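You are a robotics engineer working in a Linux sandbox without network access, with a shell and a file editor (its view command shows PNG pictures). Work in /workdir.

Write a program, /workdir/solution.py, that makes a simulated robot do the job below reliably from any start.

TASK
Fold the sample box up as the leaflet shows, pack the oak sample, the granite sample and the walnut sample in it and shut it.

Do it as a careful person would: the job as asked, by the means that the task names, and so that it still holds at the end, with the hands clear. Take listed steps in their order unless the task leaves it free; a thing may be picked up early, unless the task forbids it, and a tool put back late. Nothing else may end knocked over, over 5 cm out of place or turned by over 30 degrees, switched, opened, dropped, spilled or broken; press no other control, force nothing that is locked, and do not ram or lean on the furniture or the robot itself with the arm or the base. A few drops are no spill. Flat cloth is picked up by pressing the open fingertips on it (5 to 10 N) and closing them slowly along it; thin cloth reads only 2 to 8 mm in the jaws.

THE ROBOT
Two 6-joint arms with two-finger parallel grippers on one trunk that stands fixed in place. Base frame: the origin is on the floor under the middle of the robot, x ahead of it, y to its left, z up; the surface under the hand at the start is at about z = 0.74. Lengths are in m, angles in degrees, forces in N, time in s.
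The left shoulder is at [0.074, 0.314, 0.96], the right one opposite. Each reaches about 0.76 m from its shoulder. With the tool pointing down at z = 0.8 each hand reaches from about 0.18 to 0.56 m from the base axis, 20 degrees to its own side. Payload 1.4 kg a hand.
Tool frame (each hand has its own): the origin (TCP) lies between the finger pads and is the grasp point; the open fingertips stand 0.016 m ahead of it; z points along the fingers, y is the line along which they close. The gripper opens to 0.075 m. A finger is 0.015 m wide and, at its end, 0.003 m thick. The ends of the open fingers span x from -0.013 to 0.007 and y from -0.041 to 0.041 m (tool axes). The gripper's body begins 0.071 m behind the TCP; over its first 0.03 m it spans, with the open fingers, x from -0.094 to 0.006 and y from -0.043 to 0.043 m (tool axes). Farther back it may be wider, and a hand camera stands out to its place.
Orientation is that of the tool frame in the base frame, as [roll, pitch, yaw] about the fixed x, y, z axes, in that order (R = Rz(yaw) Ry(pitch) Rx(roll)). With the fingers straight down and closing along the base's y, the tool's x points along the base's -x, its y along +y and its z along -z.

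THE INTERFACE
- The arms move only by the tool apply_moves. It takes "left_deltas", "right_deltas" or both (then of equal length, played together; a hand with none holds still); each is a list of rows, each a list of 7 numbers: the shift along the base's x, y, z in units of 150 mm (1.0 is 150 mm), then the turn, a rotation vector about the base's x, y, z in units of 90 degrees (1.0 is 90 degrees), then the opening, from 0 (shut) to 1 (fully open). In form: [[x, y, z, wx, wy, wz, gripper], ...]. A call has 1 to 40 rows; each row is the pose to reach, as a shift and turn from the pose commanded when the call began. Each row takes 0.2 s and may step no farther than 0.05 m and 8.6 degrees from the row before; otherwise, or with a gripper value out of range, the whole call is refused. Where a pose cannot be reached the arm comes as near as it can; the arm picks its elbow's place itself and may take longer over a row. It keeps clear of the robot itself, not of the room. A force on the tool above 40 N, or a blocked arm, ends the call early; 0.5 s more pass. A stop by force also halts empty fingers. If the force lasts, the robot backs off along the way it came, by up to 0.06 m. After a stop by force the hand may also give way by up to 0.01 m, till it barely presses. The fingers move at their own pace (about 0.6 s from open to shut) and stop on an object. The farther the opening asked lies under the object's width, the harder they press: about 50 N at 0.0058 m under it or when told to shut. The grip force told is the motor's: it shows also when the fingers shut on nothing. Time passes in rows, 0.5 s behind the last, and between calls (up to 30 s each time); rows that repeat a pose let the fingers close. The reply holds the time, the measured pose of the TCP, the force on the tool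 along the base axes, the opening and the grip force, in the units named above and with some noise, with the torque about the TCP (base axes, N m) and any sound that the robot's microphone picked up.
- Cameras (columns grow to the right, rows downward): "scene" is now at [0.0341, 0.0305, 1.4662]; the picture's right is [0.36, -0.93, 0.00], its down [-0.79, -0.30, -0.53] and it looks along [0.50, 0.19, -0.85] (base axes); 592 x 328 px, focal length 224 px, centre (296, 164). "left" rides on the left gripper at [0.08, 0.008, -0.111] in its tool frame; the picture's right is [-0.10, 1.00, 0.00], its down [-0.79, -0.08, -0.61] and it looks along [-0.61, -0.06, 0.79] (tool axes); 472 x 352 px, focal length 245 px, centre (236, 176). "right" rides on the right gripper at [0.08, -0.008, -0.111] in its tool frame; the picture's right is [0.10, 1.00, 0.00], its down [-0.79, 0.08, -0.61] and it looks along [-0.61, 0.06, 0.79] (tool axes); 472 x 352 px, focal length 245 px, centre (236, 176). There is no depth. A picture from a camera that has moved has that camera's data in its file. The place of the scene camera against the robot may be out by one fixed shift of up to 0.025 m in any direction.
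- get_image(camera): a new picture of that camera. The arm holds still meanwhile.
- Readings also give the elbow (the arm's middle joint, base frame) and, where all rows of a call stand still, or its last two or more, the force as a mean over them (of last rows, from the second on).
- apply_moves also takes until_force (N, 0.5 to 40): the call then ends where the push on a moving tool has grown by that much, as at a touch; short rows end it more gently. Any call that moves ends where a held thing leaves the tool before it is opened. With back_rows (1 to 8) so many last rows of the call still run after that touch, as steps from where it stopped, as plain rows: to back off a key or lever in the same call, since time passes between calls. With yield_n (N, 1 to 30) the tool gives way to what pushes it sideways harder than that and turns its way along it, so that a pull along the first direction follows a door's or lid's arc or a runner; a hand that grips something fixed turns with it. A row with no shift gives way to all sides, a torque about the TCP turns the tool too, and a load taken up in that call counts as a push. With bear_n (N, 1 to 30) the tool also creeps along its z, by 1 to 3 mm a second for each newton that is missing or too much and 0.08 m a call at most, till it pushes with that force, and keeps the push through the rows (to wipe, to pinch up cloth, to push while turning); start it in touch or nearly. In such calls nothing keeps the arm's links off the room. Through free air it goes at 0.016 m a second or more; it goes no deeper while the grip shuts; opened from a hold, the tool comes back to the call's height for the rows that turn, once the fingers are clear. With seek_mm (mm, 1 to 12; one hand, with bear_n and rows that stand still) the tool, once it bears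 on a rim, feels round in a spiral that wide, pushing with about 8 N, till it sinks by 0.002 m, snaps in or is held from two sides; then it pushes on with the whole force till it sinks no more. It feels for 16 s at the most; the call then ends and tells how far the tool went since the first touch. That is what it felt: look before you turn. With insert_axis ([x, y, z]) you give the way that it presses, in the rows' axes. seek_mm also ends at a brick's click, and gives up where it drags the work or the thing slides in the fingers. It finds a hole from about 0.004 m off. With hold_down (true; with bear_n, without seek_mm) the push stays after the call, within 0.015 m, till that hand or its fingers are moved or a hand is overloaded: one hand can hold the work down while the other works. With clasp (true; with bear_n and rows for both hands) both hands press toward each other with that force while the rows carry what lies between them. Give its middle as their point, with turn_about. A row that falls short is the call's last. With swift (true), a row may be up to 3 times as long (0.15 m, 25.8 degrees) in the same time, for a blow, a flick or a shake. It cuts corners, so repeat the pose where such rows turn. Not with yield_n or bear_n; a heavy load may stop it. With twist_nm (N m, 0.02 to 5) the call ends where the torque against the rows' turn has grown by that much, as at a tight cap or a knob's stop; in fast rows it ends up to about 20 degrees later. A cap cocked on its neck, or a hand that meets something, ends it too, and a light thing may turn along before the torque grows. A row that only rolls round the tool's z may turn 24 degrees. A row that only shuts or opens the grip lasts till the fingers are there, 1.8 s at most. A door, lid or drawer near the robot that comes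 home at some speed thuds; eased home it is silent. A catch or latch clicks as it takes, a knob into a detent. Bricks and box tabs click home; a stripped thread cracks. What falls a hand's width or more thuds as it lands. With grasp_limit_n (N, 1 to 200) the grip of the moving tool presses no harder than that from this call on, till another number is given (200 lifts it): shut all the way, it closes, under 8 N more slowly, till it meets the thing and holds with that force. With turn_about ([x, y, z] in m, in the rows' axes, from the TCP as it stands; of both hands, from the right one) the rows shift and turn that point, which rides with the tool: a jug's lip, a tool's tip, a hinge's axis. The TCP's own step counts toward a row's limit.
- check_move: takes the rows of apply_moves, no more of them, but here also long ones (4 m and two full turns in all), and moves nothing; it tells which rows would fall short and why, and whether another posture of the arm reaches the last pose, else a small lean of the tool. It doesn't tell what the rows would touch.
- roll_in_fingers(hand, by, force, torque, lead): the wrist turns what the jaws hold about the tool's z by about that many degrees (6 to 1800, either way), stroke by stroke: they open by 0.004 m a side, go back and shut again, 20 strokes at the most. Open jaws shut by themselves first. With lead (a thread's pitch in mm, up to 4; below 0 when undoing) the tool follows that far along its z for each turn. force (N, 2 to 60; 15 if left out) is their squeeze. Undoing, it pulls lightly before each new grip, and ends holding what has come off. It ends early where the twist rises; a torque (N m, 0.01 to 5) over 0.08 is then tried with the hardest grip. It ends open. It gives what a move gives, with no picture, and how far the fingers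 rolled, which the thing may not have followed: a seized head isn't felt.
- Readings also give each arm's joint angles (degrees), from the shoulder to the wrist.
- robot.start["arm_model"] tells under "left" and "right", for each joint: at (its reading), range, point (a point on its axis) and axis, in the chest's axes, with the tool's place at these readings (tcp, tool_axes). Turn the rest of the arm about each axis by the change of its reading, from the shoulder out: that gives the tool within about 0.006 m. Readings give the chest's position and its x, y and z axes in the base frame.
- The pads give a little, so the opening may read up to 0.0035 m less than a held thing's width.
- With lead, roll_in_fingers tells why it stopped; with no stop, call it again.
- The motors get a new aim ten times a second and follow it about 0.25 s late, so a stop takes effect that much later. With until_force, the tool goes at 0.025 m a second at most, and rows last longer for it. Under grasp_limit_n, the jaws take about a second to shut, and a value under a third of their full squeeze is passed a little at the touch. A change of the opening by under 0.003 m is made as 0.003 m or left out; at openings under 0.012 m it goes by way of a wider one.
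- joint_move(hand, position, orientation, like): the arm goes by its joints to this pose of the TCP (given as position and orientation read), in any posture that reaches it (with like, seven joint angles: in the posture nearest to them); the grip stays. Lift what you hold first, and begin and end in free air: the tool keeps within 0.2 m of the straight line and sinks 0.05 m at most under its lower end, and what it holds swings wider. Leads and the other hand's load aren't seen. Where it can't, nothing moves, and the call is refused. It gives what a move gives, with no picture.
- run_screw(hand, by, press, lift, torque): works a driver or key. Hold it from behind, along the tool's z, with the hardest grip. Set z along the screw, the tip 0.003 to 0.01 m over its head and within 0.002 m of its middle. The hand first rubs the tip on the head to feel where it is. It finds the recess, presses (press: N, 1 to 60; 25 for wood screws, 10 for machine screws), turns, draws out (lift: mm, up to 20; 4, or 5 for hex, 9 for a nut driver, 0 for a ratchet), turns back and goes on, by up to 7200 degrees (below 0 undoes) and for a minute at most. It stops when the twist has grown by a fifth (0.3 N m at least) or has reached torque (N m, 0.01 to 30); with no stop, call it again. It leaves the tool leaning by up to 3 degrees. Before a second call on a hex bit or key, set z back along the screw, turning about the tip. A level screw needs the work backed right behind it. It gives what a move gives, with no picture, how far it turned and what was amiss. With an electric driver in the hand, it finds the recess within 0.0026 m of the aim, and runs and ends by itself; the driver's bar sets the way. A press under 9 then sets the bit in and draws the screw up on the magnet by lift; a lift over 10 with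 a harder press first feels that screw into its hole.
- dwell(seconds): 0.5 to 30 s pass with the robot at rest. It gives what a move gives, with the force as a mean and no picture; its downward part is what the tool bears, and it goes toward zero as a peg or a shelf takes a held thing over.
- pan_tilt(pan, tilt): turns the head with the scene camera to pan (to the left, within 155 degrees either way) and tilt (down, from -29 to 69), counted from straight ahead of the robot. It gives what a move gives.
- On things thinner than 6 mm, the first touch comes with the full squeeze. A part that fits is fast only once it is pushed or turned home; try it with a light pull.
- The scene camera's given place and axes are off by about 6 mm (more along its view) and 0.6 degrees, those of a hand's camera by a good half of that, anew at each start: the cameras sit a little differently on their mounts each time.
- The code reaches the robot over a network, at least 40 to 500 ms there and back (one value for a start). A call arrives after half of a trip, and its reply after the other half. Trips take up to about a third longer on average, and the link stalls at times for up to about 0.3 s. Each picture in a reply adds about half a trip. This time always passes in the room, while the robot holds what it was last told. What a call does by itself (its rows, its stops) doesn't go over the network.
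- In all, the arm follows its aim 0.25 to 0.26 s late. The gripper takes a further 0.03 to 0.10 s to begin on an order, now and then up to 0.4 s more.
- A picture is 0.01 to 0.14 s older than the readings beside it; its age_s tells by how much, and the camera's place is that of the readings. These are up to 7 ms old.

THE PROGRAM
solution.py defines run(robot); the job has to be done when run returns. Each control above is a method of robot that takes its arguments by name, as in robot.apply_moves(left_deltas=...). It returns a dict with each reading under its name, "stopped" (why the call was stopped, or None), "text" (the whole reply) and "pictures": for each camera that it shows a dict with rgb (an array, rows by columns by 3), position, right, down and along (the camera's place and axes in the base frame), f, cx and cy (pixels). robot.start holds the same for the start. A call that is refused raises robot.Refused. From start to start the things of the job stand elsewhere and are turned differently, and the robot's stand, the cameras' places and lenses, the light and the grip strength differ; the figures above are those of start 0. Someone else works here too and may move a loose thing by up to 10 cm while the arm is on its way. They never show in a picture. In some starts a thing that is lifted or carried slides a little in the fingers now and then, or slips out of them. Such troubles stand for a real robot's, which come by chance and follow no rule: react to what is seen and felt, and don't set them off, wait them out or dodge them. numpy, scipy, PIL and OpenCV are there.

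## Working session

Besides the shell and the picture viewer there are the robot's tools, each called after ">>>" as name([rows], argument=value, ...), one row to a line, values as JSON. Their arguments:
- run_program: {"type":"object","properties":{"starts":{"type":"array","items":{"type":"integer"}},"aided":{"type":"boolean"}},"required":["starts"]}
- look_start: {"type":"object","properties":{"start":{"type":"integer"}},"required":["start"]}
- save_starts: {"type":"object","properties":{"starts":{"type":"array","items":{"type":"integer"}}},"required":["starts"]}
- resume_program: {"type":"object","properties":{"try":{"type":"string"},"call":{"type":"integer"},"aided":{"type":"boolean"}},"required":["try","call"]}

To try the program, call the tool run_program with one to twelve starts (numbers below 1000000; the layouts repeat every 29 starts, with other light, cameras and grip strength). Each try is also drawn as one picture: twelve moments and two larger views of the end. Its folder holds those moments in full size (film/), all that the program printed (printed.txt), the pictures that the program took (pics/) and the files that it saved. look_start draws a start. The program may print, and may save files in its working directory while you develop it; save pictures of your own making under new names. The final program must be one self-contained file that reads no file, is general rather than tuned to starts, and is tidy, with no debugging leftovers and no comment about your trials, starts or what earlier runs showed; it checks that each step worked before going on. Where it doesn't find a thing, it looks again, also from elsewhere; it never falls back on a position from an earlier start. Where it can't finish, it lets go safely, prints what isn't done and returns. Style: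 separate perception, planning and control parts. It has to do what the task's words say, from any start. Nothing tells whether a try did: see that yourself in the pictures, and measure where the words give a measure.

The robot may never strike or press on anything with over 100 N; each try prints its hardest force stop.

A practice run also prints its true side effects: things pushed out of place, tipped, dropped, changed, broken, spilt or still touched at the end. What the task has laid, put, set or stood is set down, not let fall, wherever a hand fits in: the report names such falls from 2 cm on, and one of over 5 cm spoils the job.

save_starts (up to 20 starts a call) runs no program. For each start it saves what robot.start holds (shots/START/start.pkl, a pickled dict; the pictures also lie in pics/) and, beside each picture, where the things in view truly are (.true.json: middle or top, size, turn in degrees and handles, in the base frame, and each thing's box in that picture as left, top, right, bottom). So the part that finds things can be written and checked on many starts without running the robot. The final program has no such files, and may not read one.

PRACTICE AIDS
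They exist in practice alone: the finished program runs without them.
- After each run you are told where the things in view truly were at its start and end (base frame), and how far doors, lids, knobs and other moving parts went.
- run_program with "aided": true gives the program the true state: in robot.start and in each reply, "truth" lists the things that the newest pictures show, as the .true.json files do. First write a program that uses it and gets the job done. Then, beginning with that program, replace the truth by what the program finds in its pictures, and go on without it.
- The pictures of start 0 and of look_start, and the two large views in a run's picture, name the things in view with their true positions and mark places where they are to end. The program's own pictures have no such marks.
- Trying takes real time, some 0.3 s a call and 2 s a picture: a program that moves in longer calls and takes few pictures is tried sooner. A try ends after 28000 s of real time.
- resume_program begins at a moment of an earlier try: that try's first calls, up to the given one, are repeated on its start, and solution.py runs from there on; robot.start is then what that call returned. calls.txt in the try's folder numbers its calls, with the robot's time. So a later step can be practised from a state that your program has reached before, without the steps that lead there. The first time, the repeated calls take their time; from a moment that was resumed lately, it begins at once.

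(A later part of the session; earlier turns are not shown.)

```bash
cd /workdir; cat prog/p5_ctl.py prog/p3_samples.py dbg.py exp/x6.py exp/x5.py
```

```text
# ---------------------------------------------------------------------------------------------
# Control
# ---------------------------------------------------------------------------------------------

STIFFNESS = np.array([80, 80, 80, 11, 11, 10])
FRICTION_LAG = np.radians([0.3, 0.7, 0.5, 0.4, 0.55, 0.45])
MOST_GIVE = 90
Row = namedtuple('Row', 'command aim q way')


class Halted(Trouble):
    """A move has ended early."""


def bridge(command, row):
    """The rows that lead from a command to a row, none of them too long."""
    count = int(np.ceil(max(1, *np.divide(apart(row.command, command), (48, 8.4)))))
    return [row._replace(command=blend(command, row.command, (k + 1) / count)) for k in range(count)]


class Arm:
    """Turns aims into commands that allow for the arm's offsets, softness and friction."""

    def __init__(self, name, start):
        self.name = name
        chest = from_axes(start['chest position'], start['chest axes'])
        self.nominal = self.chain = Chain(start['arm_model'][name], chest)
        self.mount, self.bias, self.squeeze, self.adrift = None, np.zeros(6), HARDEST, False
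        self.read(start)
        self.last = Row(self.told, Aim(self.T, self.width), self.q, np.zeros(6))

    def read(self, reply):
        def reading(name):
            return np.array(reply[f'{self.name}_{name}'])

        R = Rotation.from_euler('xyz', reading('orientation'), degrees=True).as_matrix()
        self.told = pose(reading('position'), R)
        self.load = np.r_[reading('ft_force'), reading('wrist_torque')]
        self.width = 1000 * float(reading('gripper_width'))
        self.q = self.nominal.solve(self.told, np.radians(reading('joint angles'))[JOINTS])[0]
        self.T, self.J, self.joints = self.chain.forward(self.q)

    def laden(self):
        """Whether the jaws are shut on something as wide as a sample."""
        return bool(self.last.aim.width == 0 and abs(self.width - SAMPLE_SIZE[1]) < 6)

    def correct(self, offsets):
        self.chain, self.mount = self.nominal.corrected(offsets), nudge(offsets[12:])
        self.T, self.J, self.joints = self.chain.forward(self.q)
        aim = self.last.aim._replace(T=self.chain.forward(self.last.q)[0])
        self.last = self.last._replace(aim=aim)

    def lose_track(self, stopped):
        """Starts anew from the readings, after a move that has not gone as commanded."""
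        sprung = self.nominal.forward(self.q - self.J.T @ self.load / STIFFNESS)[0]
        self.last = Row(self.told if stopped else sprung, Aim(self.T, self.last.aim.width), self.q,
                        self.last.way)
        self.adrift = True

    def rejoin(self, rows):
        """After a stop, the way back to rows that were meant to be played."""
        self.last = self.last._replace(command=self.told)
        return bridge(self.told, rows[0]) + rows[1:]

    def regain_track(self):
        """At rest in free air, tells the true command from how far the tool is off its aim."""
        wanted, command = self.nominal.forward(self.last.q)[0], self.last.command
        R = self.told[:3, :3] @ wanted[:3, :3].T @ command[:3, :3]
        command = pose(command[:3, 3] + self.told[:3, 3] - wanted[:3, 3], R)
        self.last, self.adrift = self.last._replace(command=command), False

    def bend(self, aim, q):
        """How far the joints give under an aim's load."""
        return self.chain.forward(q)[1].T @ np.r_[aim.force, aim.torque] / STIFFNESS

    def bearable(self, aims):
        """Eases the loads of a stroke that would end with its command far beyond the tool."""
        q = self.chain.solve(aims[-1].T, self.last.q)[0]
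        give = apart(self.chain.forward(q + self.bend(aims[-1], q))[0], aims[-1].T)[0]
        return [loaded(aim, MOST_GIVE / max(give, MOST_GIVE)) for aim in aims]

    def rows_to(self, before, aim, q):
        way = np.clip(before.way + 3 * (q - before.q) / FRICTION_LAG, -1, 1)
        joints = q + self.bias + way * FRICTION_LAG + self.bend(aim, q)
        command = self.nominal.forward(np.clip(joints, *(self.chain.range + [0.005, -0.005]).T))[0]
        return bridge(before.command, Row(command, aim, q, way))

    def straight_rows(self, aims, step, after=None):
        rows = [after or self.last]
        for aim in aims:
            start = rows[-1].aim
            sizes = (*apart(aim.T, start.T), np.linalg.norm(aim.force - start.force))
            count = int(np.ceil(max(1, *np.divide(sizes, (step, min(7, 0.4 * step + 2), 6))) - 1e-6))
            for s in np.arange(1, count + 1) / count:
                between = Aim(blend(start.T, aim.T, s),
                              *(a + s * (b - a) for a, b in zip(start[1:], aim[1:])))
                q, reached = self.chain.solve(between.T, rows[-1].q)
                if not reached:
                    raise Halted(f'the {self.name} hand cannot follow its path')
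                rows += self.rows_to(rows[-1], between, q)
        return rows[1:]

    def swing_rows(self, aim, after):
        goal, reached = self.chain.search(aim.T, after.q)
        if not reached:
            raise Halted(f'the {self.name} hand cannot get there')
        way = [self.chain.forward(q)[0] for q in np.linspace(after.q, goal, 9)]
        pace = np.max([np.divide(apart(A, B), (44, 7.6)) for A, B in zip(way, way[1:])])
        count, rows = int(8 * pace) + 1, [after]
        for s in np.arange(1, count + 1) / count:
            q, width = after.q + s * (goal - after.q), ramp(s, [0.2, 0.8], [after.aim.width, aim.width])
            rows += self.rows_to(rows[-1], Aim(self.chain.forward(q)[0], width), q)
        return rows[1:]

    def route_rows(self, aim, height):
        """The way to an aim on which the fingertips pass everything so high over the table."""
        self.bias = np.zeros(6)
        rows = self.straight_rows([aloft(self.chain, self.last.q, self.last.aim, height)], 40)
        rows += self.swing_rows(aloft(self.chain, rows[-1].q, aim, height), rows[-1])
        return rows + self.straight_rows([aim], 15, rows[-1])

    def trim(self):
        """At rest in free air, learns how far the arm is still off its aim."""
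        self.bias = self.bias + self.last.q - self.q

    def deltas(self, rows):
        sent, turned, out = self.last.command, np.zeros(3), []
        for row in rows:
            short = unspin(row.command[:3, :3] @ sent[:3, :3].T)
            long = short - 2 * np.pi * unit(short + 1e-9)
            turned = min((short, long), key=lambda way: np.linalg.norm(way - turned))
            out.append(np.r_[(row.command - sent)[:3, 3] / 0.15, turned / (np.pi / 2),
                             np.clip(row.aim.width / OPEN, 0, 1)].tolist())
        return out


class Rig:
    """The robot's two arms, its cameras and its microphone."""

    def __init__(self, robot):
        self.robot = robot
        self.arms = self.left, self.right = Arm('left', robot.start), Arm('right', robot.start)
        self.greys, self.head_error, self.sounds = {}, None, ''

    def call(self, control, **arguments):
        try:
            reply = getattr(self.robot, control)(**arguments)
        except self.robot.Refused as refusal:
            raise Halted(str(refusal)) from None
        if 'left_position' in reply:
            for arm in self.arms:
                arm.read(reply)
        self.sounds += ''.join(line for line in reply['text'].splitlines() if 'heard' in line)
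        return reply

    def picture(self, arm=None):
        """A picture from the camera on an arm, or from the one on the head."""
        camera = arm.name if arm else 'scene'
        picture = Picture(self.call('get_image', camera=camera)['pictures'][camera],
                          self.greys.get(camera))
        self.greys[camera] = picture.grey
        if arm:
            picture.q, picture.mount = arm.q, inverse(arm.told) @ picture.T
            picture.T = arm.T @ picture.mount @ (np.eye(4) if arm.mount is None else arm.mount)
        elif self.head_error is None:
            picture.spread = np.array([15] * 3 + [0.5] * 3)
        else:
            picture.correct(self.head_error)
        for other in self.arms:
            hulls = hand_hulls(other.T, other.width) + [apply(other.T, LOAD)] * other.laden()
            for hull in hulls + ([] if other is arm else link_hulls(other.T, other.joints)):
                picture.cover(picture.free, hull, 0, 8 if other.mount is None else 3)
        return picture

    def play(self, rows, hold=1, squeeze=HARDEST):
        """Plays rows for one arm or both, and holds the last one."""
        count = max(map(len, rows.values())) + hold
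        rows = {arm: own + own[-1:] * (count - len(own)) for arm, own in rows.items()}
        for first in range(0, count, 40):
            part = {arm: own[first:first + 40] for arm, own in rows.items()}
            arguments = {f'{arm.name}_deltas': arm.deltas(own) for arm, own in part.items()}
            if any(arm.squeeze != squeeze for arm in part):
                arguments['grasp_limit_n'] = squeeze
            reply = self.call('apply_moves', **arguments)
            for arm, own in part.items():
                arm.last, arm.squeeze = own[-1], squeeze
            if reply['stopped']:
                return self.recover(reply, {arm: own[first:] for arm, own in rows.items()}, squeeze)
            for arm in part:
                if f'{arm.name} hand out of reach' in reply['text']:
                    arm.lose_track(False)
                    raise Halted('a hand has fallen short')

    def recover(self, reply, rows, squeeze):
        """A stop slackens both arms. The idle one takes up its hold again, and the other goes on
        if all that has happened is that its half-open jaws have lost touch with a flap."""
        number = int((re.findall(r'in row (\d+)', reply['text']) or [40])[0])
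        rows = {arm: own[min(number, len(own)) - 1:] for arm, own in rows.items()}
        idle = {arm: arm.rejoin([arm.last]) for arm in self.arms if arm not in rows}
        if 'left the tool' in reply['stopped'] and any(own[0].aim.width for own in rows.values()):
            return self.play({**idle, **{arm: arm.rejoin(rows[arm]) for arm in rows}}, 0, squeeze)
        for arm in rows:
            arm.last = rows[arm][0]
            arm.lose_track(True)
        if idle:
            self.play(idle)
        raise Halted(reply['stopped'])

    def move(self, paths, step=25, hold=1, squeeze=HARDEST):
        rows = {arm: arm.straight_rows(arm.bearable(aims), step) for arm, aims in paths.items()}
        self.play(rows, hold, squeeze)

    def clear(self, arm, plan, height):
        """Whether the robot finds that a plan's commands keep clear of its body and its other arm."""
        rows = arm.route_rows(plan[0].aims[0], height)
        some = list(np.linspace(0, len(rows) - 1, 8))
        for stroke in plan:
            rows += arm.straight_rows([loaded(aim, 1.25) for aim in stroke.aims], 40, rows[-1])
            some.append(len(rows) - 1)
        some += list(np.linspace(some[7], some[-1], 40 - len(some)))
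        deltas = arm.deltas([rows[i] for i in sorted(set(map(round, some)))])
        return 'fall short' not in self.call('check_move', **{f'{arm.name}_deltas': deltas})['text']

    def choose(self, arm, plans, height=0):
        """The first plan that the arm can get to and carry out."""
        for plan in plans:
            if within_reach(arm.chain, arm.last.q, plan) and self.clear(arm, plan, height):
                return plan
        raise Trouble(f'the {arm.name} hand cannot get there')

    def perform(self, arm, plan):
        for stroke in plan:
            if stroke.aims:
                self.move({arm: stroke.aims}, stroke.step, stroke.hold, stroke.squeeze)
            if stroke.exact:
                self.insist(arm)

    def perform_together(self, plans):
        for strokes in zip(*plans.values()):
            self.move({arm: stroke.aims for arm, stroke in zip(plans, strokes) if stroke.aims}, 10, 2)

    def insist(self, arm):
        """Pushes and presses harder till the tool is at its aim, or deeper."""
        for tries in (3, 2, 1, 0):
            aim = arm.last.aim
            miss = np.minimum(1000 * (aim.T - arm.T)[:3, 3], [np.inf, np.inf, 0])
            force = aim.force + [0.4, 0.4, 1.2] * miss
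            if not tries or np.linalg.norm(miss) < 3.5 or np.linalg.norm(force) > 28:
                break
            self.move({arm: [aim._replace(force=force)]}, hold=2, squeeze=arm.squeeze)
        if np.linalg.norm(miss) > 12:
            raise Halted('the hand is held up')

    def travel(self, arm, aim, height=0):
        self.play({arm: arm.route_rows(aim, height)}, 1 + 2 * arm.adrift)
        if arm.adrift:
            arm.regain_track()
            self.move({arm: [aim]})

    def park(self, arm, height):
        if apart(arm.last.aim.T, PARK[arm.name])[0] > 20:
            self.travel(arm, Aim(PARK[arm.name], arm.last.aim.width), height)

    def back_off(self, arm):
        """Opens the jaws a little and draws the hand out upward."""
        T, width = arm.last.aim.T, min(arm.width + 20, OPEN)
        self.move({arm: [Aim(T, width)]}, hold=3)
        ways = (Aim(tilted(arm.chain, up(T, 55), deg), width) for deg in (0, 8, -8, 16, 24))
        self.perform(arm, self.choose(arm, ([Stroke([way], 12)] for way in ways)))


# --- the samples ---

GRAIN = np.array([0.05, 0.03, 0.012])[:, None, None] ** 2


def rise(value, low, high):
    return np.clip((value - low) / (high - low), 0, 1)


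def looks(picture):
    """For each pixel: its brightness, its warmth, how speckled it is and whether it is in view."""
    specks = cv2.blur(np.abs(picture.light - cv2.medianBlur(picture.light, 5)), (3, 3))
    return np.dstack([picture.light, picture.warm, np.minimum(specks, 0.05), picture.free])


class Patches:
    """The looks of rectangles in a level plane, placed at each point of a square grid."""

    def __init__(self, picture, image, plane, grid):
        self.step, self.count = 1000 * (grid[1] - grid[0]), len(grid)
        self.margin = round(46 / self.step)
        wide = span(0, grid[-1] + self.margin * self.step / 1000, self.step / 1000)
        self.sums = np.array(cv2.integral2(picture.overhead(image, wide, wide, plane)), 'f8')

    def __call__(self, *limits):
        """Their means and variances."""
        x0, x1, y0, y1 = np.round(np.array(limits) / self.step + self.margin + 0.5).astype(int)
        strip = self.sums[:, x1:x1 + self.count] - self.sums[:, x0:x0 + self.count]
        total = strip[:, :, y1:y1 + self.count] - strip[:, :, y0:y0 + self.count]
        mean, square = (total / ((x1 - x0) * (y1 - y0))).transpose(0, 3, 1, 2)
        return mean, square - mean ** 2

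    def contrast(self, inside, outside):
        """From 0 to 1, how clearly two rectangles differ."""
        (inner, noise), (outer, more) = self(*inside), self(*outside)
        step = ((inner - outer)[:3] ** 2 / ((noise + more)[:3] + GRAIN)).sum(0)
        return step / (step + 2.5) * (np.minimum(inner[3], outer[3]) > 0.9)

    def edge(self, axis, sign):
        """How clearly an edge of a sample's face shows. Shade may lie on one half of it."""
        at, half = sign * SAMPLE_SIZE[axis] / 2, SAMPLE_SIZE[1 - axis] / 2 - 3
        strips = [np.ravel([across, along][::1 - 2 * axis]) for along in ((-half, 0), (0, half))
                  for across in ((at - 4, at), (at, at + 4))]
        return (self.contrast(*strips[:2]) + self.contrast(*strips[2:])) / 2


def stone_score(top):
    (_, warm, specks, _), noise = top(-35, 35, -22, 22)
    return (rise(specks, 0.012, 0.028) - rise(noise[1], 0.002, 0.014) - rise(warm, 0.15, 0.3) - 1) / 2


def wood_scores(top):
    """How much a face looks like labelled wood, and how surely that wood is dark.

    Shade does not change how a wood compares with its own label.
    """
    scores, dark = [], []
    for s in (1, -1):
        (_, warm, _, _), noise = top(*sorted((-33 * s, 12 * s)), -21, 21)
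        label, beside = (top(*sorted(s * np.array(ends)), -16, 16)[0] for ends in ((20, 32), (3, 12)))
        labelled = rise(beside[1] - label[1], 0.08, 0.2) * rise(label[2], 0.006, 0.018)
        plain = rise(warm, 0.1, 0.2) - rise(noise[0] / 12 + noise[1], 0.003, 0.025)
        scores.append((plain - 1) / 2 + (labelled - 1) / 4)
        dark.append(labelled * rise(label[0] - beside[0], 0.35, 0.5))
    return np.max(scores, 0), np.max(dark, 0)


def sample_scores(picture, image, kind, foot, grid):
    """How well stone, wood or oak fits the picture, at the points of a square grid about a pose."""
    top, bottom = (Patches(picture, image, up(foot, z), grid) for z in (SAMPLE_SIZE[2], 0))
    eye, outline = apply(inverse(foot), picture.T[:3, 3]), 0
    for axis, sign in itertools.product((0, 1), (1, -1)):
        flank = rise(sign * np.expand_dims(eye[axis] - grid, 1 - axis), 0.03, 0.1) / 2
        outline += (1 - flank) * top.edge(axis, sign) / 4
        if flank.any():
            outline += flank * bottom.edge(axis, sign) / 4
    if kind == 'stone':
        return outline + stone_score(top)
    wood, dark = wood_scores(top)
    return outline + wood - (kind == 'oak') * dark / 2


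def match_sample(pictures, kind, near, reach, yaws, heights=(0,), pull=0.004, others=()):
    """The best place for a sample about a pose, where it does not overlap the others.

    pull is the price of each millimetre from that pose.
    """
    images, grid = [looks(p) for p in pictures], span(0, reach / 1000, min(reach / 20, 2.5) / 1000)
    best = Sample(near, -np.inf)
    for yaw, height in itertools.product(yaws, heights):
        foot = near @ shift(z=height) @ turn(Z, yaw)
        scores = np.mean([sample_scores(picture, image, kind, foot, grid)
                          for picture, image in zip(pictures, images)], 0)
        scores -= pull * np.sqrt(1e6 * (grid[:, None] ** 2 + grid ** 2) + height ** 2 + yaw ** 2 / 4)
        for other in others:
            points = apply(inverse(foot) @ other, SAMPLE_CORNERS)
            apart_by = np.abs(grid[:, None] - points.mean(0)[:2])
            near_x, near_y = (apart_by < (np.ptp(points, axis=0) + SAMPLE_SIZE / 1000)[:2] / 2 - 0.012).T
            scores -= np.outer(near_x, near_y)
        i, j = np.unravel_index(scores.argmax(), scores.shape)
        if scores[i, j] > best.score:
            best = Sample(foot @ pose([grid[i], grid[j], 0]), scores[i, j])
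    return best


def find_sample(picture, kind, point, others):
    """Searches widely about a point, taking the sample to lie as high as on the board."""
    near = up(on_table(*point[:2]), BOARD)
    return match_sample([picture], kind, near, 190, range(0, 180, 6), pull=0, others=others)



# ===== practice layer (not part of the final program) =====
import pickle, sys, types, time, traceback
np.set_printoptions(precision=1, suppress=True, linewidth=200)
TRUE={'front':'front wall','top':'wall top','inner':'inner wall','back':'back wall','lid':'lid','tuck':'lid flap',**{(k,s):f"{'left' if s>0 else 'right'} {n}" for s in (1,-1) for k,n in (('side','side'),('front ear','front ear'),('back ear','back ear'),('wing','lid wing'))}}
SHORT={k:(k[:2].upper() if isinstance(k,str) else ''.join(w[0] for w in k[0].split()).upper()+'+-'[k[1]<0]) for k in NAMES}
D=dict(n=0,truth={},step=0,gauge=np.zeros(2),shown={});FILM=[];STATES={};JOB=[None];LOG=open('log.txt','w');T0=time.time()
COST={}
class Late(Exception): pass
LIMIT=[3000,700];RETRY=False
def say(*a,loud=False):
    print(f"[{D['n']}]",*a,file=LOG,flush=True)
    if loud: print(f"[{D['n']}]",*a)
def wrapped(owner,name):
    def deco(f):
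        old=owner[name] if isinstance(owner,dict) else getattr(owner,name)
        g=lambda *a,**k:f(old,*a,**k)
        if isinstance(owner,dict): owner[name]=g
        else: setattr(owner,name,g)
    return deco
class Saver(pickle.Pickler):
    def persistent_id(s,o):
        if o is JOB[0].rig.robot: return 'robot'
        if isinstance(o,type) and globals().get(o.__name__) is o and o.__module__ in (__name__,'collections'): return o.__name__
def checkpoint():
    import io
    b=io.BytesIO();Saver(b).dump(JOB[0]);STATES[D['n']]=(b.getvalue(),copy.deepcopy(D))
def flush():
    pickle.dump(STATES,open('states.pkl','wb'));pickle.dump(FILM,open('film.pkl','wb'))
@wrapped(Rig,'call')
def _(old,s,control,**k):
    D['n']+=1
    if time.time()-T0>LIMIT[0] or time.time()-D.get('t',time.time())>LIMIT[1]: raise Late()
    t1=time.time()
    try: r=old(s,control,**k)
    except Halted as e: say('REFUSED',e,loud=True);raise
    c=COST.setdefault(control,[0,0]);c[0]+=1;c[1]=round(c[1]+time.time()-t1,1)
    if control=='check_move' and 'short' in r['text']: D['chk']=D.get('chk',0)+1;D['chk']%10==1 and say('check:',re.sub(r'row [0-9, ]+ \(','(',r['text'])[:130])
    ex=[l for l in r['text'].split('\n') if l and not l.startswith(('left_','right_','chest','head pan','clock','stops so far','left joints','right joints'))]
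    if ex and control=='apply_moves': say('says:',' | '.join(ex)[:260],loud=bool(r['stopped']) or 'heard' in r['text'] or 'reach' in r['text'])
    if r.get('truth') and control=='get_image': D['truth'].update({t['name']:t for t in r['truth']})
    if control=='get_image': FILM.append(dict(n=D['n'],cam=k['camera'],raw=r['pictures'][k['camera']],truth=r.get('truth')))
    return r
@wrapped(Rig,'picture')
def _(old,s,arm=None):
    p=old(s,arm);b=JOB[0].box
    FILM[-1].update(T=p.T.copy(),grey=p.grey,hands=[(a.T,a.width/1000,a.joints) for a in s.arms],box=(b.pose,dict(b.angles)),q=getattr(p,'q',None),mount=getattr(p,'mount',None),gauge=D['gauge'],step=D['step'])
    return p
def place(arm):
    B=JOB[0].box.pose
    if B is None: return ''
    return f"{arm.name[0]} tip {np.round(apply(inverse(B)@arm.T,[0,0,.016])*1000).astype(int)} err {np.round(B[:3,:3].T@(arm.T-arm.last.aim.T)[:3,3]*1000).astype(int)} {np.degrees(B[:3,:3].T@unspin(arm.T[:3,:3]@arm.last.aim.T[:3,:3].T)).round().astype(int)} F {np.round(B[:3,:3].T@arm.load[:3]).astype(int)} w{arm.width:.0f}/{arm.last.aim.width:.0f}"
def truths():
    out=''
    for k,n in TRUE.items():
        t=D['truth'].get('sample box '+n)
        if t and abs(t['now']-D['shown'].get(k,0))>1.4: D['shown'][k]=t['now'];out+=f" {SHORT[k]}={t['now']:.0f}"
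    return out
PEEK=[]
@wrapped(Rig,'perform')
def _(old,s,arm,plan):
    for st in plan:
        old(s,arm,[st])
        if st.aims:
            if D['step'] in PEEK: s.picture()
            say('   ',place(arm),truths() if D['step'] in PEEK else '')
def versus(box):
    t=D['truth'].get('sample box');out=f"at {box.pose[0,3]:.3f} {box.pose[1,3]:.3f} {heading(box.pose[:,0]):.0f}"
    if t:
        c=apply(frame(box,'floor'),[0,0,.0015])
        out+=f" off {(c[:2]-t['centre'][:2]-D['gauge'])*1000} {wrap(2*(heading(box.pose[:,0])-t['yaw']-90))/2:.1f} t{t['tilt']}"
    for k,n in TRUE.items():
        e=box.angles.get(k,0)+(box.angles.get('floor',0) if k=='back' else 0);t=D['truth'].get('sample box '+n)
        if t and (abs(t['now']-e)>4 or abs(t['now']-D['shown'].get(k,0))>2): D['shown'][k]=t['now'];out+=f" {SHORT[k]} {e:.0f}/{t['now']:.0f}"
        elif not t and abs(e-D['shown'].get(k,0))>2: D['shown'][k]=e;out+=f" {SHORT[k]} {e:.0f}"
    return out
@wrapped(globals(),'track_box')
def _(old,pictures,box,unsure={},reach=120):
    t=time.time();f=old(pictures,box,unsure,reach);FILM[-1].setdefault('tracks',[]).append(dict(count=len(pictures),box=tuple(box),unsure=unsure,reach=reach,got=tuple(f.box)))
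    say(f'  track {f.found} {f.share:.2f} {time.time()-t:.1f}s');return f
@wrapped(globals(),'refit_box')
def _(old,pictures,box,slack,*a,**k):
    f=old(pictures,box,slack,*a,**k)
    if slack==2: say(f'  hover {f.found} {f.share:.2f} {offset(inverse(box.pose)@f.box.pose)[[0,1,5]]}')
    return f
@wrapped(globals(),'calibrate_arm')
def _(old,*a):
    r=old(*a);say('calibration',len(a[1]),r and r[0],loud=r is None);return r
@wrapped(Job,'look')
def _(old,s,*a,**k):
    old(s,*a,**k);say('look',versus(s.box));checkpoint()
@wrapped(Rig,'back_off')
def _(old,s,arm):
    D['halts']=D.get('halts',0)+1;old(s,arm)
    if D['halts']>=HALTS: D['halts']=0;raise Late()
HALTS=3
@wrapped(Rig,'insist')
def _(old,s,arm):
    say('    before',place(arm));old(s,arm)
@wrapped(Job,'search')
def _(old,s,*a,**k):
    r=old(s,*a,**k);say('search',versus(s.box),loud=D['step']>0);return r
@wrapped(Pinch,'__init__')
def _(old,s,*a):
    old(s,*a);say(f'pinch {s.name} {s.start:.0f}->{s.top:.0f} anchor {s.anchor:.0f}')
@wrapped(Job,'get_ready')
def _(old,s):
    old(s);t=D['truth'].get('sample box')
    if t: D['gauge']=s.box.pose[:2,3]-t['centre'][:2]
    say('bench',np.round(np.array(s.bench)*1000),'gauge',D['gauge']*1000,'head',s.rig.head_error[0]*1000)
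@wrapped(globals(),'match_sample')
def _(old,pictures,kind,near,reach,*a,**k):
    t0=time.time();S=old(pictures,kind,near,reach,*a,**k);o=f'  sample {kind} r{reach} {S.score:.2f} at {S.pose[:3,3]*1000-[0,0,740]} {time.time()-t0:.1f}s'
    ts=[t for n,t in D['truth'].items() if n.endswith(' sample')]
    if ts:
        t=min(ts,key=lambda t:np.linalg.norm(t['centre'][:2]-S.pose[:2,3]))
        o+=f" {t['name'][:3]} off {(S.pose[:3,3]-[*(t['centre'][:2]+D['gauge']),t['foot_top_z'][0]])*1000} {wrap(2*(heading(S.pose[:,0])-t['yaw']-90))/2:.0f}"
    FILM[-1].setdefault('samples',[]).append((len(pictures),kind,near,reach,S.pose));say(o);return S
@wrapped(Rig,'perform_together')
def _(old,s,plans):
    for i in range(len(next(iter(plans.values())))):
        old(s,{a:p[i:i+1] for a,p in plans.items()})
        if D['step'] in PEEK: s.picture()
        say('   ',*[place(a) for a in plans],truths() if D['step'] in PEEK else '')
def noted(step):
    def f():
        try: return step()
        except Trouble as e:
            say('TROUBLE',e,[f'{x.name}:{x.lineno}' for x in traceback.extract_tb(e.__traceback__) if x.name not in ('_','<lambda>','f')][:6],loud=True);raise
    return f
Bench.__new__.__defaults__=(0.3,0.5);STOP=99;EXTRA=None
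def run(robot):
    if robot.start['clock']>0:
        import io
        _,n,states=min(pickle.load(open('/workdir/resume.pkl','rb')),key=lambda e:abs(e[0]-robot.start['clock']));STATES.update({k:v for k,v in states.items() if k<=n});blob,d=states[n];D.update(d);D['t']=time.time()
        class Loader(pickle.Unpickler):
            def persistent_load(s,i): return robot if i=='robot' else globals()[i]
        job=JOB[0]=Loader(io.BytesIO(blob)).load()
        if not hasattr(job,'packed'): job.packed=[]
    else: job=JOB[0]=Job(Rig(robot))
    steps=job.steps();marks=[]
    try:
        while D['step']<min(len(steps),STOP):
            D['t']=time.time();checkpoint();say('STEP',D['step'],steps[D['step']][0],f'{time.time()-T0:.0f}s');marks.append(f"{D['step']}@{D['n']}")
            f=noted(steps[D['step']][1]);job.attempt(f) if RETRY else f();D['step']+=1
        checkpoint()
        D['t']=time.time()
        if EXTRA: EXTRA(job)
        job.withdraw();say('DONE',loud=True)
    except Trouble as e: say('GAVE UP in',D['step'],e,loud=True)
    except Late: say('LATE in',D['step'],loud=True)
    finally: flush();say(COST);print(' '.join(marks),f'{time.time()-T0:.0f}s')
def run(robot):
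    job=JOB[0]=Job(Rig(robot));rig=job.rig
    try:
        job.get_ready()
        if job.bench.shirt>0:
            D['step']=1
            job.fold_flap(('side', -1), 132, 56, 0, -1, 0)
            say('under',under_shirt(job.box,job.bench),f'{time.time()-T0:.0f}s',loud=True)
            job.slide_to(place_for_sides(job.bench), 25);job.withdraw();rig.picture()
        else:
            job.park(job.right)
            real=job.box;job.box=Box(on_table(real.pose[0,3]-.05,real.pose[1,3]+.07,85),{})
            pictures=[]
            r=None
            try:
                job.box=real;r=job.calibrate(job.left,apply(real.pose,[-0.05,0.1,0]),0.7)
            except Trouble as e: say('cal',e)
            say('left calibrated',r is not None,loud=True)
            if r: job.left.correct(r[0])
            job.box=Box(place_for_packing(job.bench)@shift(-60),{})
            job.approach=lambda arm,planner:(lambda plan:(rig.travel(arm,plan[0].aims[0],job.headroom()),plan)[1])(rig.choose(arm,planner(job.box),job.headroom()))
            job.look=lambda *a,**k:None
            D['step']=10
            for name in MATERIAL: noted(lambda:job.pack(name))();say('packed',name,loud=True)
            rig.picture()
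    except Trouble as e: say('GAVE UP',e,loud=True)
    except Late: say('LATE',loud=True)
    finally: flush();print(f'{time.time()-T0:.0f}s')
_run=run
def run(robot):
    global RETRY
    RETRY=robot.start['clock']==0
    _run(robot)
```

```bash
cd /workdir; cat prog/p1_geo.py; grep -v "^\[[0-9]*\]     " runs/085_start118/log.txt | cut -c1-190 | sed -n '1,120p'
```

```text
"""Fold the sample box as its leaflet shows, pack the three samples in it and shut it.

Poses are 4 x 4 matrices in metres. Numbers written out are in millimetres, degrees and newtons.
The file has five parts: models, perception, planning, control and the job.
"""
import copy
import itertools
import re
from collections import namedtuple

import cv2
import numpy as np
from scipy.ndimage import map_coordinates
from scipy.optimize import least_squares
from scipy.spatial.transform import Rotation

X, Y, Z = np.eye(3)
TABLE = 0.74


class Trouble(Exception):
    """A step cannot be done."""


# ---------------------------------------------------------------------------------------------
# Models: poses, the box, the samples, the hand and the arm
# ---------------------------------------------------------------------------------------------

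def unit(v):
    return np.asarray(v, float) / np.linalg.norm(v)


def sin(deg):
    return np.sin(np.radians(deg))


def cos(deg):
    return np.cos(np.radians(deg))


def wrap(deg):
    return (deg + 180) % 360 - 180


def heading(v):
    return np.degrees(np.arctan2(v[1], v[0]))


def spin(vector):
    return cv2.Rodrigues(np.asarray(vector, float))[0]


def unspin(R):
    return Rotation.from_matrix(R[:3, :3]).as_rotvec()


def pose(p=(0, 0, 0), R=np.eye(3)):
    T = np.eye(4)
    T[:3, :3], T[:3, 3] = R, p
    return T


def from_axes(p, axes):
    return pose(p, Rotation.from_matrix(np.array(axes).T).as_matrix())


def shift(x=0, y=0, z=0):
    return pose(np.array([x, y, z]) / 1000)


def turn(axis, deg, about=(0, 0, 0)):
    R, centre = spin(unit(axis) * np.radians(deg)), np.array(about) / 1000
    return pose(centre - R @ centre, R)


def nudge(x):
    """A small change of pose: three shifts and three turns."""
    return pose(np.asarray(x[:3]) / 1000, spin(np.radians(x[3:])))


def offset(T):
    return np.r_[T[:3, 3] * 1000, np.degrees(unspin(T))]


def inverse(T):
    return pose(-T[:3, :3].T @ T[:3, 3], T[:3, :3].T)


def apply(T, points):
    return np.asarray(points) @ T[:3, :3].T + T[:3, 3]


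def blend(A, B, s):
    R = spin(s * unspin(B[:3, :3] @ A[:3, :3].T)) @ A[:3, :3]
    return pose(A[:3, 3] + s * (B[:3, 3] - A[:3, 3]), R)


def apart(A, B):
    """Distance and angle between two poses."""
    angle = np.degrees(np.linalg.norm(unspin(A[:3, :3] @ B[:3, :3].T)))
    return 1000 * np.linalg.norm(A[:3, 3] - B[:3, 3]), angle


def up(T, height):
    return shift(z=height) @ T


def on_table(x, y, yaw=0, z=TABLE):
    return pose([x, y, z]) @ turn(Z, yaw)


# The box frame lies on the table under the middle of the floor: x from the front wall to the
# back wall, y toward side +1. Outlines are those of the flat blank. The floor and the back wall
# both turn about the crease between them, so that either of the two may lie on the table.
Panel = namedtuple('Panel', 'parent about axis outline')
Box = namedtuple('Box', 'pose angles')
CARD = 3
WALL = 49
BACK_CREASE = (76.5, 0, 1.5)


def make_panels():
    def mirrored(*half):
        return list(half) + [(x, -y) for x, y in half[::-1]]

    panels = {
        'floor': Panel(None, BACK_CREASE, Y, mirrored((-76.5, 101.5), (76.5, 101.5))),
        'front': Panel('floor', (-76.5, 0, 1.5), Y, mirrored((-125.6, 101), (-76.5, 101))),
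        'top': Panel('front', (-125.6, 0, 1.5), Y, mirrored((-132.4, 98.5), (-125.6, 98.5))),
        'inner': Panel('top', (-132.4, 0, 1.5), Y, mirrored((-180.3, 96), (-132.4, 98.5))),
        'back': Panel(None, BACK_CREASE, -Y, mirrored((76.5, 100.5), (125.4, 100.5))),
        'lid': Panel('back', (125.4, 0, 1.5), -Y, mirrored((125.4, 97), (269.5, 97))),
        'tuck': Panel('lid', (269.5, 0, 1.5), -Y, mirrored((269.5, 91), (310, 79.5)))}
    for s in (1, -1):
        def sided(*points):
            return [(x, s * y) for x, y in points][::s]

        panels['side', s] = Panel('floor', (0, s * 101.5, 1.5), s * X, sided(
            (-73.2, 150.5), (73.2, 150.5), (73.2, 101.5), (-73.2, 101.5)))
        panels['front ear', s] = Panel(('side', s), (-73.2, 0, 1.5), Y, sided(
            (-133, 103), (-133, 139.5), (-114, 148.7), (-73.2, 148.7), (-73.2, 103)))
        panels['back ear', s] = Panel(('side', s), (73.2, 0, 1.5), -Y, sided(
            (73.2, 148), (111, 148), (130, 138.5), (130, 103), (73.2, 103)))
        panels['wing', s] = Panel('lid', (0, s * 97, 1.5), s * X, sided(
            (131, 97), (137, 111), (149, 123), (173, 137.3), (246, 137.3), (263, 97)))
    return panels


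def lineage(name):
    return [] if name is None else [name] + lineage(PANELS[name].parent)


PANELS = make_panels()
NAMES = list(PANELS)
MOVES_WITH = np.array([[hinge in lineage(name) for hinge in NAMES] for name in NAMES])
OUTLINES = [np.c_[p.outline, [CARD / 2] * len(p.outline)] / 1000 for p in PANELS.values()]


def bent(box, angles):
    return Box(box.pose, {**box.angles, **angles})


def frames(box):
    """For each panel, the pose that takes its points from the flat blank to where they are."""
    out = {None: box.pose}
    for name, p in PANELS.items():
        out[name] = out[p.parent] @ turn(p.axis, box.angles.get(name, 0), p.about)
    return np.array([out[name] for name in NAMES])


def frame(box, name):
    return frames(box)[NAMES.index(name)]


def corners(box):
    return [apply(T, outline) for T, outline in zip(frames(box), OUTLINES)]


# A sample's frame lies under its middle, with x along its length.
Sample = namedtuple('Sample', 'pose score')
MATERIAL = {'oak': 'wood', 'granite': 'stone', 'walnut': 'wood'}
SAMPLE_SIZE = np.array([75, 50, 19])
SAMPLE_CORNERS = SAMPLE_SIZE / 1000 * list(itertools.product((-0.5, 0.5), (-0.5, 0.5), (0, 1)))
BOARD = 9

DOWN = pose(R=np.diag([-1., 1, -1]))
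TIP = 16
OPEN = 75
FINGER_ENDS = np.array([[5.4, 39.2, TIP], [5.4, -39.2, TIP]]) / 1000
# Outer corners of the camera and of the gripper's body, in the tool frame.
BULK = np.array([(x, s * y, z) for s in (1, -1) for x, y, z in
                 ((97, 29, -98), (111, 29, -116), (12, 55, -71), (-94, 55, -71))]) / 1000
# The room that a sample in the jaws may take up.
LOAD = np.array(list(itertools.product((-42, 52), (-25, 25), (-25, 40)))) / 1000


def hand_hulls(T, width):
    """Convex pieces that cover the fingers and the gripper's body."""
    slices = [(TIP, -5, 3), (0, -20, 6), (-52, -66, 22), (-72, -84, 22)]
    parts = [[(x, s * (width / 2 + y), z) for z, back, thick in piece for x in (7, back)
              for y in (0, thick)] for s in (1, -1) for piece in (slices[:2], slices[1:])]
    parts.append(list(itertools.product((-94, 12), (-62, 62), (-69, -100))))
    return [apply(T, np.array(part) / 1000) for part in parts]


def link_hulls(T, joints):
    """Convex pieces that cover the links and the hand's camera."""
    cube = np.array(list(itertools.product((-0.04, 0.04), repeat=3)))
    ends = [*joints[1:5], apply(T, [-0.044, 0, -0.1]), apply(T, [0.07, 0, -0.13])]
    return [np.r_[a + cube, b + cube] for a, b in zip(ends, ends[1:])]


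JOINTS = [0, 1, 3, 4, 5, 6]


class Chain:
    """Kinematics of one arm, in the base frame; joint angles are in radians."""

    def __init__(self, model, chest):
        self.at = np.radians(model['at'])[JOINTS]
        self.range = np.radians(model['range'])[JOINTS]
        self.point = apply(chest, np.array(model['point'])[JOINTS])
        self.axis = np.array([chest[:3, :3] @ unit(a) for a in np.array(model['axis'])[JOINTS]])
        self.tool = chest @ from_axes(model['tcp'], model['tool_axes'])

    def corrected(self, x):
        """The same arm with offsets x[:6] in its joints and x[6:12] in its stand."""
        stand = pose(self.point[0]) @ nudge(x[6:12]) @ pose(-self.point[0])
        chain = copy.copy(self)
        chain.at = self.at - np.radians(x[:6])
        chain.point = apply(stand, self.point)
        chain.axis = self.axis @ stand[:3, :3].T
        chain.tool = stand @ self.tool
        return chain

    def forward(self, q):
        """The tool's pose, its Jacobian and the places of the joints."""
        R, t, points, axes = np.eye(3), np.zeros(3), np.empty((6, 3)), np.empty((6, 3))
        for i in range(6):
            points[i], axes[i] = R @ self.point[i] + t, R @ self.axis[i]
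            Ri = spin(self.axis[i] * (q[i] - self.at[i]))
            t, R = t + R @ (self.point[i] - Ri @ self.point[i]), R @ Ri
        T = pose(t, R) @ self.tool
        return T, np.r_[np.cross(axes, T[:3, 3] - points).T, axes.T], points

    def solve(self, T, q, room=0.0):
        """Joint angles near q for the pose T, so far from their stops, and whether they reach it."""
        weight, limits = np.array([1, 1, 1, 0.2, 0.2, 0.2]), self.range + [room, -room]
        for _ in range(40):
            q = np.clip(q, *limits.T)
            now, J, _ = self.forward(q)
            miss = weight * np.r_[T[:3, 3] - now[:3, 3], unspin(T[:3, :3] @ now[:3, :3].T)]
            if np.linalg.norm(miss) < 1e-4:
                break
            J = weight[:, None] * J
            step = np.linalg.solve(J.T @ J + 1e-4 * np.eye(6), J.T @ miss)
            q = q + step * 0.35 / max(np.abs(step).max(), 0.35)
        return np.clip(q, *limits.T), np.linalg.norm(miss) < 0.002

    def search(self, T, q, room=0.0):
        """As solve, but also from other postures."""
        facing = heading(T[:3, 3] - 0.2 * T[:3, 2] - self.point[0])
        postures = ([20, 80, 70, 90, 0], [50, 60, 10, 90, 0], [20, 100, 40, 50, -60],
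                    [20, 100, 40, 130, 60])
        for seed in [q] + [np.radians([facing, *rest]) for rest in postures]:
            q, reached = self.solve(T, seed, room)
            if reached:
                break
        return q, reached

    def bearing(self, T):
        return heading(T[:3, 3] - self.point[0])

    def inward(self, T):
        """The level direction from a pose to the shoulder."""
        return unit((self.point[0] - T[:3, 3]) * [1, 1, 0])

    def spans(self, T):
        """A quick test of whether the wrist is near enough to the shoulder."""
        wrist = apply(T, [-0.044, 0, -0.24]) - self.point[0]
        return np.hypot(np.hypot(*wrist[:2]) - 0.02, wrist[2] - 0.041) < 0.506

    def follows(self, poses, q, room=0.05):
        """Whether the arm can go through these poses without changing its posture."""
        if not all(self.spans(T) for T in poses):
            return False
        q, reached = self.search(poses[0], q, room)
        for T in poses[1:]:
            if reached:
                q, reached = self.solve(T, q, room)
        return reached


[4]   track 292 0.97 0.1s
[4] search at 0.460 -0.282 -36 off [ 6.2 14.9] 0.1 t0
[25] calibration 10 [ 0.1 -0.4  0.8 -2.5 -1.   1.7 -0.1  0.5  2.  -0.  -0.1  0.   1.3 -1.3  2.8 -0.1  0.1 -0. ]
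[27]   track 292 0.97 0.0s
[27] search at 0.460 -0.282 -36 off [ 6.2 14.9] 0.1 t0
[27] bench [ 254. -562.  -78.  302.  582.] gauge [7.3 6.3] head [  5.3 -14.9 -15.1]
[46] calibration 9 None
[46] left calibrated False
[49]   sample oak r190 0.53 at [669.7 132.2   9. ] 0.8s oak off [ 5.5 -9.1  0. ] 4
[52]   sample oak r30 0.60 at [671.2 133.8   9. ] 0.2s oak off [ 6.9 -7.6  0. ] 1
[55]   sample wood r20 0.62 at [664.5 130.2  12. ] 0.3s oak off [  0.2 -11.2   3. ] 3
[69]   sample wood r24 0.49 at [ 417.8 -252.     3. ] 0.1s oak off [-1.5 -6.3  0. ] -1
[69] packed oak
[73]   sample stone r190 0.54 at [680.   22.5   9. ] 0.8s gra off [ 11.7 -12.8   0. ] -2
[76]   sample stone r30 0.46 at [678.5  21.    9. ] 0.2s gra off [ 10.2 -14.3   0. ] -2
[85]   sample stone r190 0.64 at [673.5  20.5   9. ] 0.8s gra off [ 21.2 -20.8   0. ] 3
[88]   sample stone r30 0.57 at [657.8  26.4  15. ] 0.2s gra off [  5.5 -15.    6. ] 3
[91]   sample stone r20 0.53 at [649.7  27.5  15. ] 0.3s gra off [ -2.6 -13.8   6. ] 3
[105]   sample stone r24 0.71 at [ 361.3 -249.     3. ] 0.0s gra off [-1.  -1.3  0. ] -1
[105] packed granite
[109]   sample wood r190 0.28 at [637.5 155.    9. ] 0.9s wal off [-35.8 226.7   0. ] 88
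[112]   sample wood r30 0.23 at [630.9 138.1  21. ] 0.3s wal off [-42.4 209.8  12. ] -89
[115]   sample wood r190 0.26 at [744.7 273.2   9. ] 1.3s wal off [ 71.4 344.9   0. ] 76
[118]   sample wood r30 0.16 at [746.2 273.1   9. ] 0.3s wal off [ 72.9 344.8   0. ] 82
[122]   sample wood r190 0.70 at [675.  -67.5   9. ] 1.0s wal off [1.7 4.2 0. ] -2
[125]   sample wood r30 0.68 at [675.1 -69.    9. ] 0.2s wal off [1.8 2.7 0. ] 1
[134]   sample wood r190 0.70 at [657.6 -79.    9. ] 1.0s wal off [2.3 1.7 0. ] -1
[137]   sample wood r30 0.68 at [657.6 -79.    9. ] 0.2s wal off [2.3 1.7 0. ] -1
[140]   sample wood r20 0.65 at [658.6 -77.    9. ] 0.3s wal off [3.3 3.7 0. ] -1
[153]   sample wood r24 0.16 at [ 289.9 -240.2    3. ] 0.1s wal off [-1.4 -2.5  0. ] 4
[156]   sample wood r190 0.28 at [ 290.1 -320.7    9. ] 1.1s wal off [ -1.1 -83.1   6. ] 52
[159]   sample wood r30 0.12 at [ 290.1 -320.7    9. ] 0.2s wal off [ -1.1 -83.1   6. ] 52
[163]   sample wood r190 0.27 at [649.5 157.7   9. ] 1.2s oak off [226.2 406.4   6. ] -80
[166]   sample wood r30 0.32 at [639.2 152.7  15. ] 0.3s oak off [215.9 401.3  12. ] -83
[169]   sample wood r190 0.26 at [647.5 175.    9. ] 1.7s oak off [224.2 423.7   6. ] -86
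[173]   sample wood r190 0.29 at [654.4 -89.5   9. ] 1.1s oak off [231.1 159.2   6. ] -80
[176]   sample wood r190 0.26 at [669.6 -99.4   9. ] 1.1s oak off [246.4 149.3   6. ] 10
[179]   sample wood r190 0.16 at [ 600.5 -271.2    9. ] 1.2s oak off [177.2 -22.6   6. ] 46
[183]   sample wood r190 0.34 at [630. 160.   9.] 1.2s oak off [206.7 408.7   6. ] -86
[186]   sample wood r30 0.16 at [641.1 148.6   9. ] 0.4s oak off [217.8 397.2   6. ] -83
[189]   sample wood r190 0.31 at [636.2 181.    9. ] 1.8s oak off [212.9 429.7   6. ] -80
[193]   sample wood r190 0.24 at [645.  -87.3   9. ] 1.4s oak off [221.7 161.4   6. ] -80
[196]   sample wood r190 0.19 at [555. -65.   9.] 1.4s oak off [131.7 183.7   6. ] 4
[199]   sample wood r190 0.24 at [ 467.1 -456.2    9. ] 2.0s oak off [  43.8 -207.6    6. ] 58
[203]   sample wood r190 0.23 at [330.7 213.1   9. ] 1.7s wal off [ 39.4 450.8   6. ] 58
[206]   sample wood r190 0.23 at [324.5 236.9   9. ] 1.7s wal off [ 33.2 474.6   6. ] 4
[210]   sample wood r190 0.23 at [330.  -57.5   9. ] 1.6s wal off [ 38.7 180.2   6. ] 88
[213]   sample wood r190 0.36 at [ 289.  -241.1    9. ] 1.7s wal off [-2.3 -3.4  6. ] 4
[216]   sample wood r30 0.15 at [ 289.  -241.1    9. ] 0.3s wal off [-2.3 -3.4  6. ] 4
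[219]   sample wood r190 0.20 at [ 452.6 -452.7    9. ] 1.5s oak off [  29.3 -204.     6. ] 58
[223]   sample wood r20 0.10 at [623.4 148.8  15. ] 0.4s oak off [200.1 397.5  12. ] -83
[226]   sample wood r190 0.28 at [644.2 160.2   9. ] 1.4s oak off [220.9 408.8   6. ] -86
[229]   sample wood r30 0.28 at [634.2 150.6  21. ] 0.3s oak off [210.9 399.3  18. ] -83
[232]   sample wood r190 0.29 at [641.7 159.4   9. ] 1.2s oak off [218.5 408.1   6. ] -80
[235]   sample wood r30 0.25 at [638.  144.2  15. ] 0.2s oak off [214.8 392.9  12. ] -83
[238]   sample wood r190 0.27 at [744.7 273.2   9. ] 0.9s oak off [321.4 521.9   6. ] 82
[242]   sample wood r190 0.29 at [635.1 142.2   9. ] 1.0s oak off [211.8 390.9   6. ] -80
[246]   sample wood r30 0.31 at [636.5 143.8   9. ] 0.3s oak off [213.2 392.5   6. ] -83
[250]   sample wood r190 0.28 at [667.5 -80.    9. ] 1.8s oak off [244.2 168.7   6. ] 4
[253]   sample wood r190 0.14 at [ 600.5 -271.2    9. ] 1.5s oak off [177.2 -22.6   6. ] 46
[257]   sample wood r190 0.34 at [630. 160.   9.] 1.1s oak off [206.7 408.7   6. ] -86
[260]   sample wood r30 0.16 at [644.  151.7   0. ] 0.2s oak off [220.7 400.4  -3. ] -83
[263]   sample wood r190 0.30 at [637.5 180.    9. ] 1.1s oak off [214.2 428.7   6. ] -86
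[267]   sample wood r190 0.30 at [645.  -87.3   9. ] 1.0s oak off [221.7 161.4   6. ] -80
[270]   sample wood r190 0.22 at [553.5 -63.2   9. ] 1.1s oak off [130.3 185.5   6. ] 10
[273]   sample wood r190 0.20 at [ 467.1 -456.2    9. ] 1.1s oak off [  43.8 -207.6    6. ] 58
[277]   sample wood r190 0.22 at [333.1 212.5   9. ] 1.2s wal off [ 41.8 450.2   6. ] 52
[280]   sample wood r190 0.22 at [322.  236.7   9. ] 1.1s wal off [ 30.7 474.4   6. ] 4
[284]   sample wood r190 0.22 at [155.   42.5   9. ] 1.1s wal off [-136.3  280.2    6. ] 88
[287]   sample wood r190 0.39 at [ 289.  -241.1    9. ] 1.4s wal off [-2.3 -3.4  6. ] 4
[290]   sample wood r30 0.15 at [ 289.  -241.1    9. ] 0.3s wal off [-2.3 -3.4  6. ] 4
[293]   sample wood r190 0.21 at [ 451.1 -454.7    9. ] 1.2s oak off [  27.8 -206.     6. ] 58
[297]   sample wood r20 0.21 at [648.  150.8   0. ] 0.3s oak off [224.7 399.5  -3. ] -81
[300]   sample wood r190 0.29 at [639.  161.3   9. ] 1.0s oak off [215.7 410.    6. ] -86
[303]   sample wood r30 0.24 at [628.1 141.2  27. ] 0.3s oak off [204.8 389.9  24. ] -83
[306]   sample wood r190 0.29 at [651.7 160.5   9. ] 1.2s oak off [228.4 409.1   6. ] -80
[309]   sample wood r30 0.28 at [640.5 151.7  15. ] 0.2s oak off [217.3 400.4  12. ] -80
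[312]   sample wood r190 0.26 at [667.5 180.    9. ] 1.4s oak off [244.2 428.7   6. ] 4
[316]   sample wood r190 0.29 at [654.4 -89.5   9. ] 1.2s oak off [231.1 159.2   6. ] -80
[319]   sample wood r30 0.18 at [654.4 -89.5   9. ] 0.2s oak off [231.1 159.2   6. ] -83
[322]   sample wood r190 0.24 at [670.  -82.5   9. ] 1.2s oak off [246.7 166.2   6. ] 4
[325]   sample wood r190 0.13 at [ 600.5 -271.2    9. ] 1.0s oak off [177.2 -22.6   6. ] 46
[329]   sample wood r190 0.34 at [630. 160.   9.] 1.3s oak off [206.7 408.7   6. ] -86
[332]   sample wood r30 0.14 at [641.  150.1   9. ] 0.2s oak off [217.8 398.7   6. ] -83
[335]   sample wood r190 0.29 at [636.4 178.5   9. ] 1.1s oak off [213.2 427.2   6. ] -80
[338]   sample wood r30 0.17 at [635.  148.4  15. ] 0.3s oak off [211.7 397.1  12. ] -83
[342]   sample wood r190 0.27 at [558.  -48.7   9. ] 1.2s oak off [134.7 200.    6. ] 10
[345]   sample wood r190 0.21 at [555. -65.   9.] 1.3s oak off [131.7 183.7   6. ] 4
[348]   sample wood r190 0.25 at [ 465.1 -454.8    9. ] 1.5s oak off [  41.8 -206.1    6. ] 58
[352]   sample wood r190 0.25 at [331. 214.   9.] 1.5s wal off [ 39.7 451.7   6. ] 52
[355]   sample wood r190 0.22 at [322.  234.5   9. ] 1.2s wal off [ 30.7 472.2   6. ] 10
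[359]   sample wood r190 0.21 at [ 428.1 -124.6    9. ] 1.2s oak off [  4.9 124.1   6. ] 58
[362]   sample wood r190 0.34 at [ 289.  -241.1    9. ] 1.1s wal off [-2.3 -3.4  6. ] 4
[365]   sample wood r30 0.12 at [ 289.  -241.1    9. ] 0.2s wal off [-2.3 -3.4  6. ] 4
[368]   sample wood r190 0.19 at [ 449.1 -453.2    9. ] 1.1s oak off [  25.8 -204.6    6. ] 58
[372]   sample wood r20 0.11 at [640.7 149.8   6. ] 0.3s oak off [217.4 398.4   3. ] -82
[375]   sample wood r190 0.28 at [640.5 161.7   9. ] 1.0s oak off [217.3 410.4   6. ] -86
[378]   sample wood r30 0.19 at [629.2 140.9  27. ] 0.3s oak off [205.9 389.6  24. ] -80
[381]   sample wood r190 0.29 at [642.5 160.    9. ] 1.1s oak off [219.2 408.7   6. ] -86
[384]   sample wood r30 0.31 at [640.3 152.2  15. ] 0.3s oak off [217.  400.9  12. ] -80
[387]   sample wood r190 0.25 at [667.5 180.    9. ] 1.2s oak off [244.2 428.7   6. ] 4
[391]   sample wood r190 0.28 at [667.5 -87.5   9. ] 1.4s oak off [244.2 161.2   6. ] 4
[394]   sample wood r190 0.26 at [ 667.5 -100.     9. ] 1.2s oak off [244.2 148.7   6. ] 4
[397]   sample wood r190 0.15 at [ 600.5 -271.2    9. ] 1.2s oak off [177.2 -22.6   6. ] 46
[401]   sample wood r190 0.34 at [630. 160.   9.] 1.6s oak off [206.7 408.7   6. ] -86
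[404]   sample wood r30 0.16 at [641.2 147.1   9. ] 0.3s oak off [217.9 395.7   6. ] -83
[407]   sample wood r190 0.32 at [637.5 180.    9. ] 1.2s oak off [214.2 428.7   6. ] -86
[410]   sample wood r30 0.15 at [640.6 150.1   9. ] 0.3s oak off [217.3 398.8   6. ] -83
[414]   sample wood r190 0.32 at [540.9 -52.4   9. ] 1.2s oak off [117.6 196.3   6. ] 34
[417]   sample wood r30 -0.08 at [549.1 -48.7   9. ] 0.2s oak off [125.8 200.    6. ] 28
[420]   sample wood r190 0.21 at [555. -65.   9.] 1.1s oak off [131.7 183.7   6. ] 4
[423]   sample wood r190 0.21 at [ 465.1 -454.8    9. ] 1.3s oak off [  41.8 -206.1    6. ] 58
[427]   sample wood r190 0.24 at [334. 218.   9.] 1.4s wal off [ 42.7 455.7   6. ] 52
[430]   sample wood r190 0.23 at [324.5 236.9   9. ] 1.2s wal off [ 33.2 474.6   6. ] 4
[434]   sample wood r190 0.22 at [152.5  40.    9. ] 1.2s wal off [-138.8  277.7    6. ] 88
[437]   sample wood r190 0.37 at [ 286.5 -241.4    9. ] 1.0s wal off [-4.8 -3.7  6. ] 4
[440]   sample wood r30 0.17 at [ 290.7 -237.9    0. ] 0.2s wal off [-0.6 -0.2 -3. ] 4
[443]   sample wood r190 0.20 at [ 451.1 -454.7    9. ] 1.0s oak off [  27.8 -206.     6. ] 58
[447]   sample wood r20 0.11 at [640.4 150.2   6. ] 0.3s oak off [217.2 398.9   3. ] -82
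[450]   sample wood r190 0.28 at [640.3 159.7   9. ] 1.1s oak off [217.  408.4   6. ] -86
```

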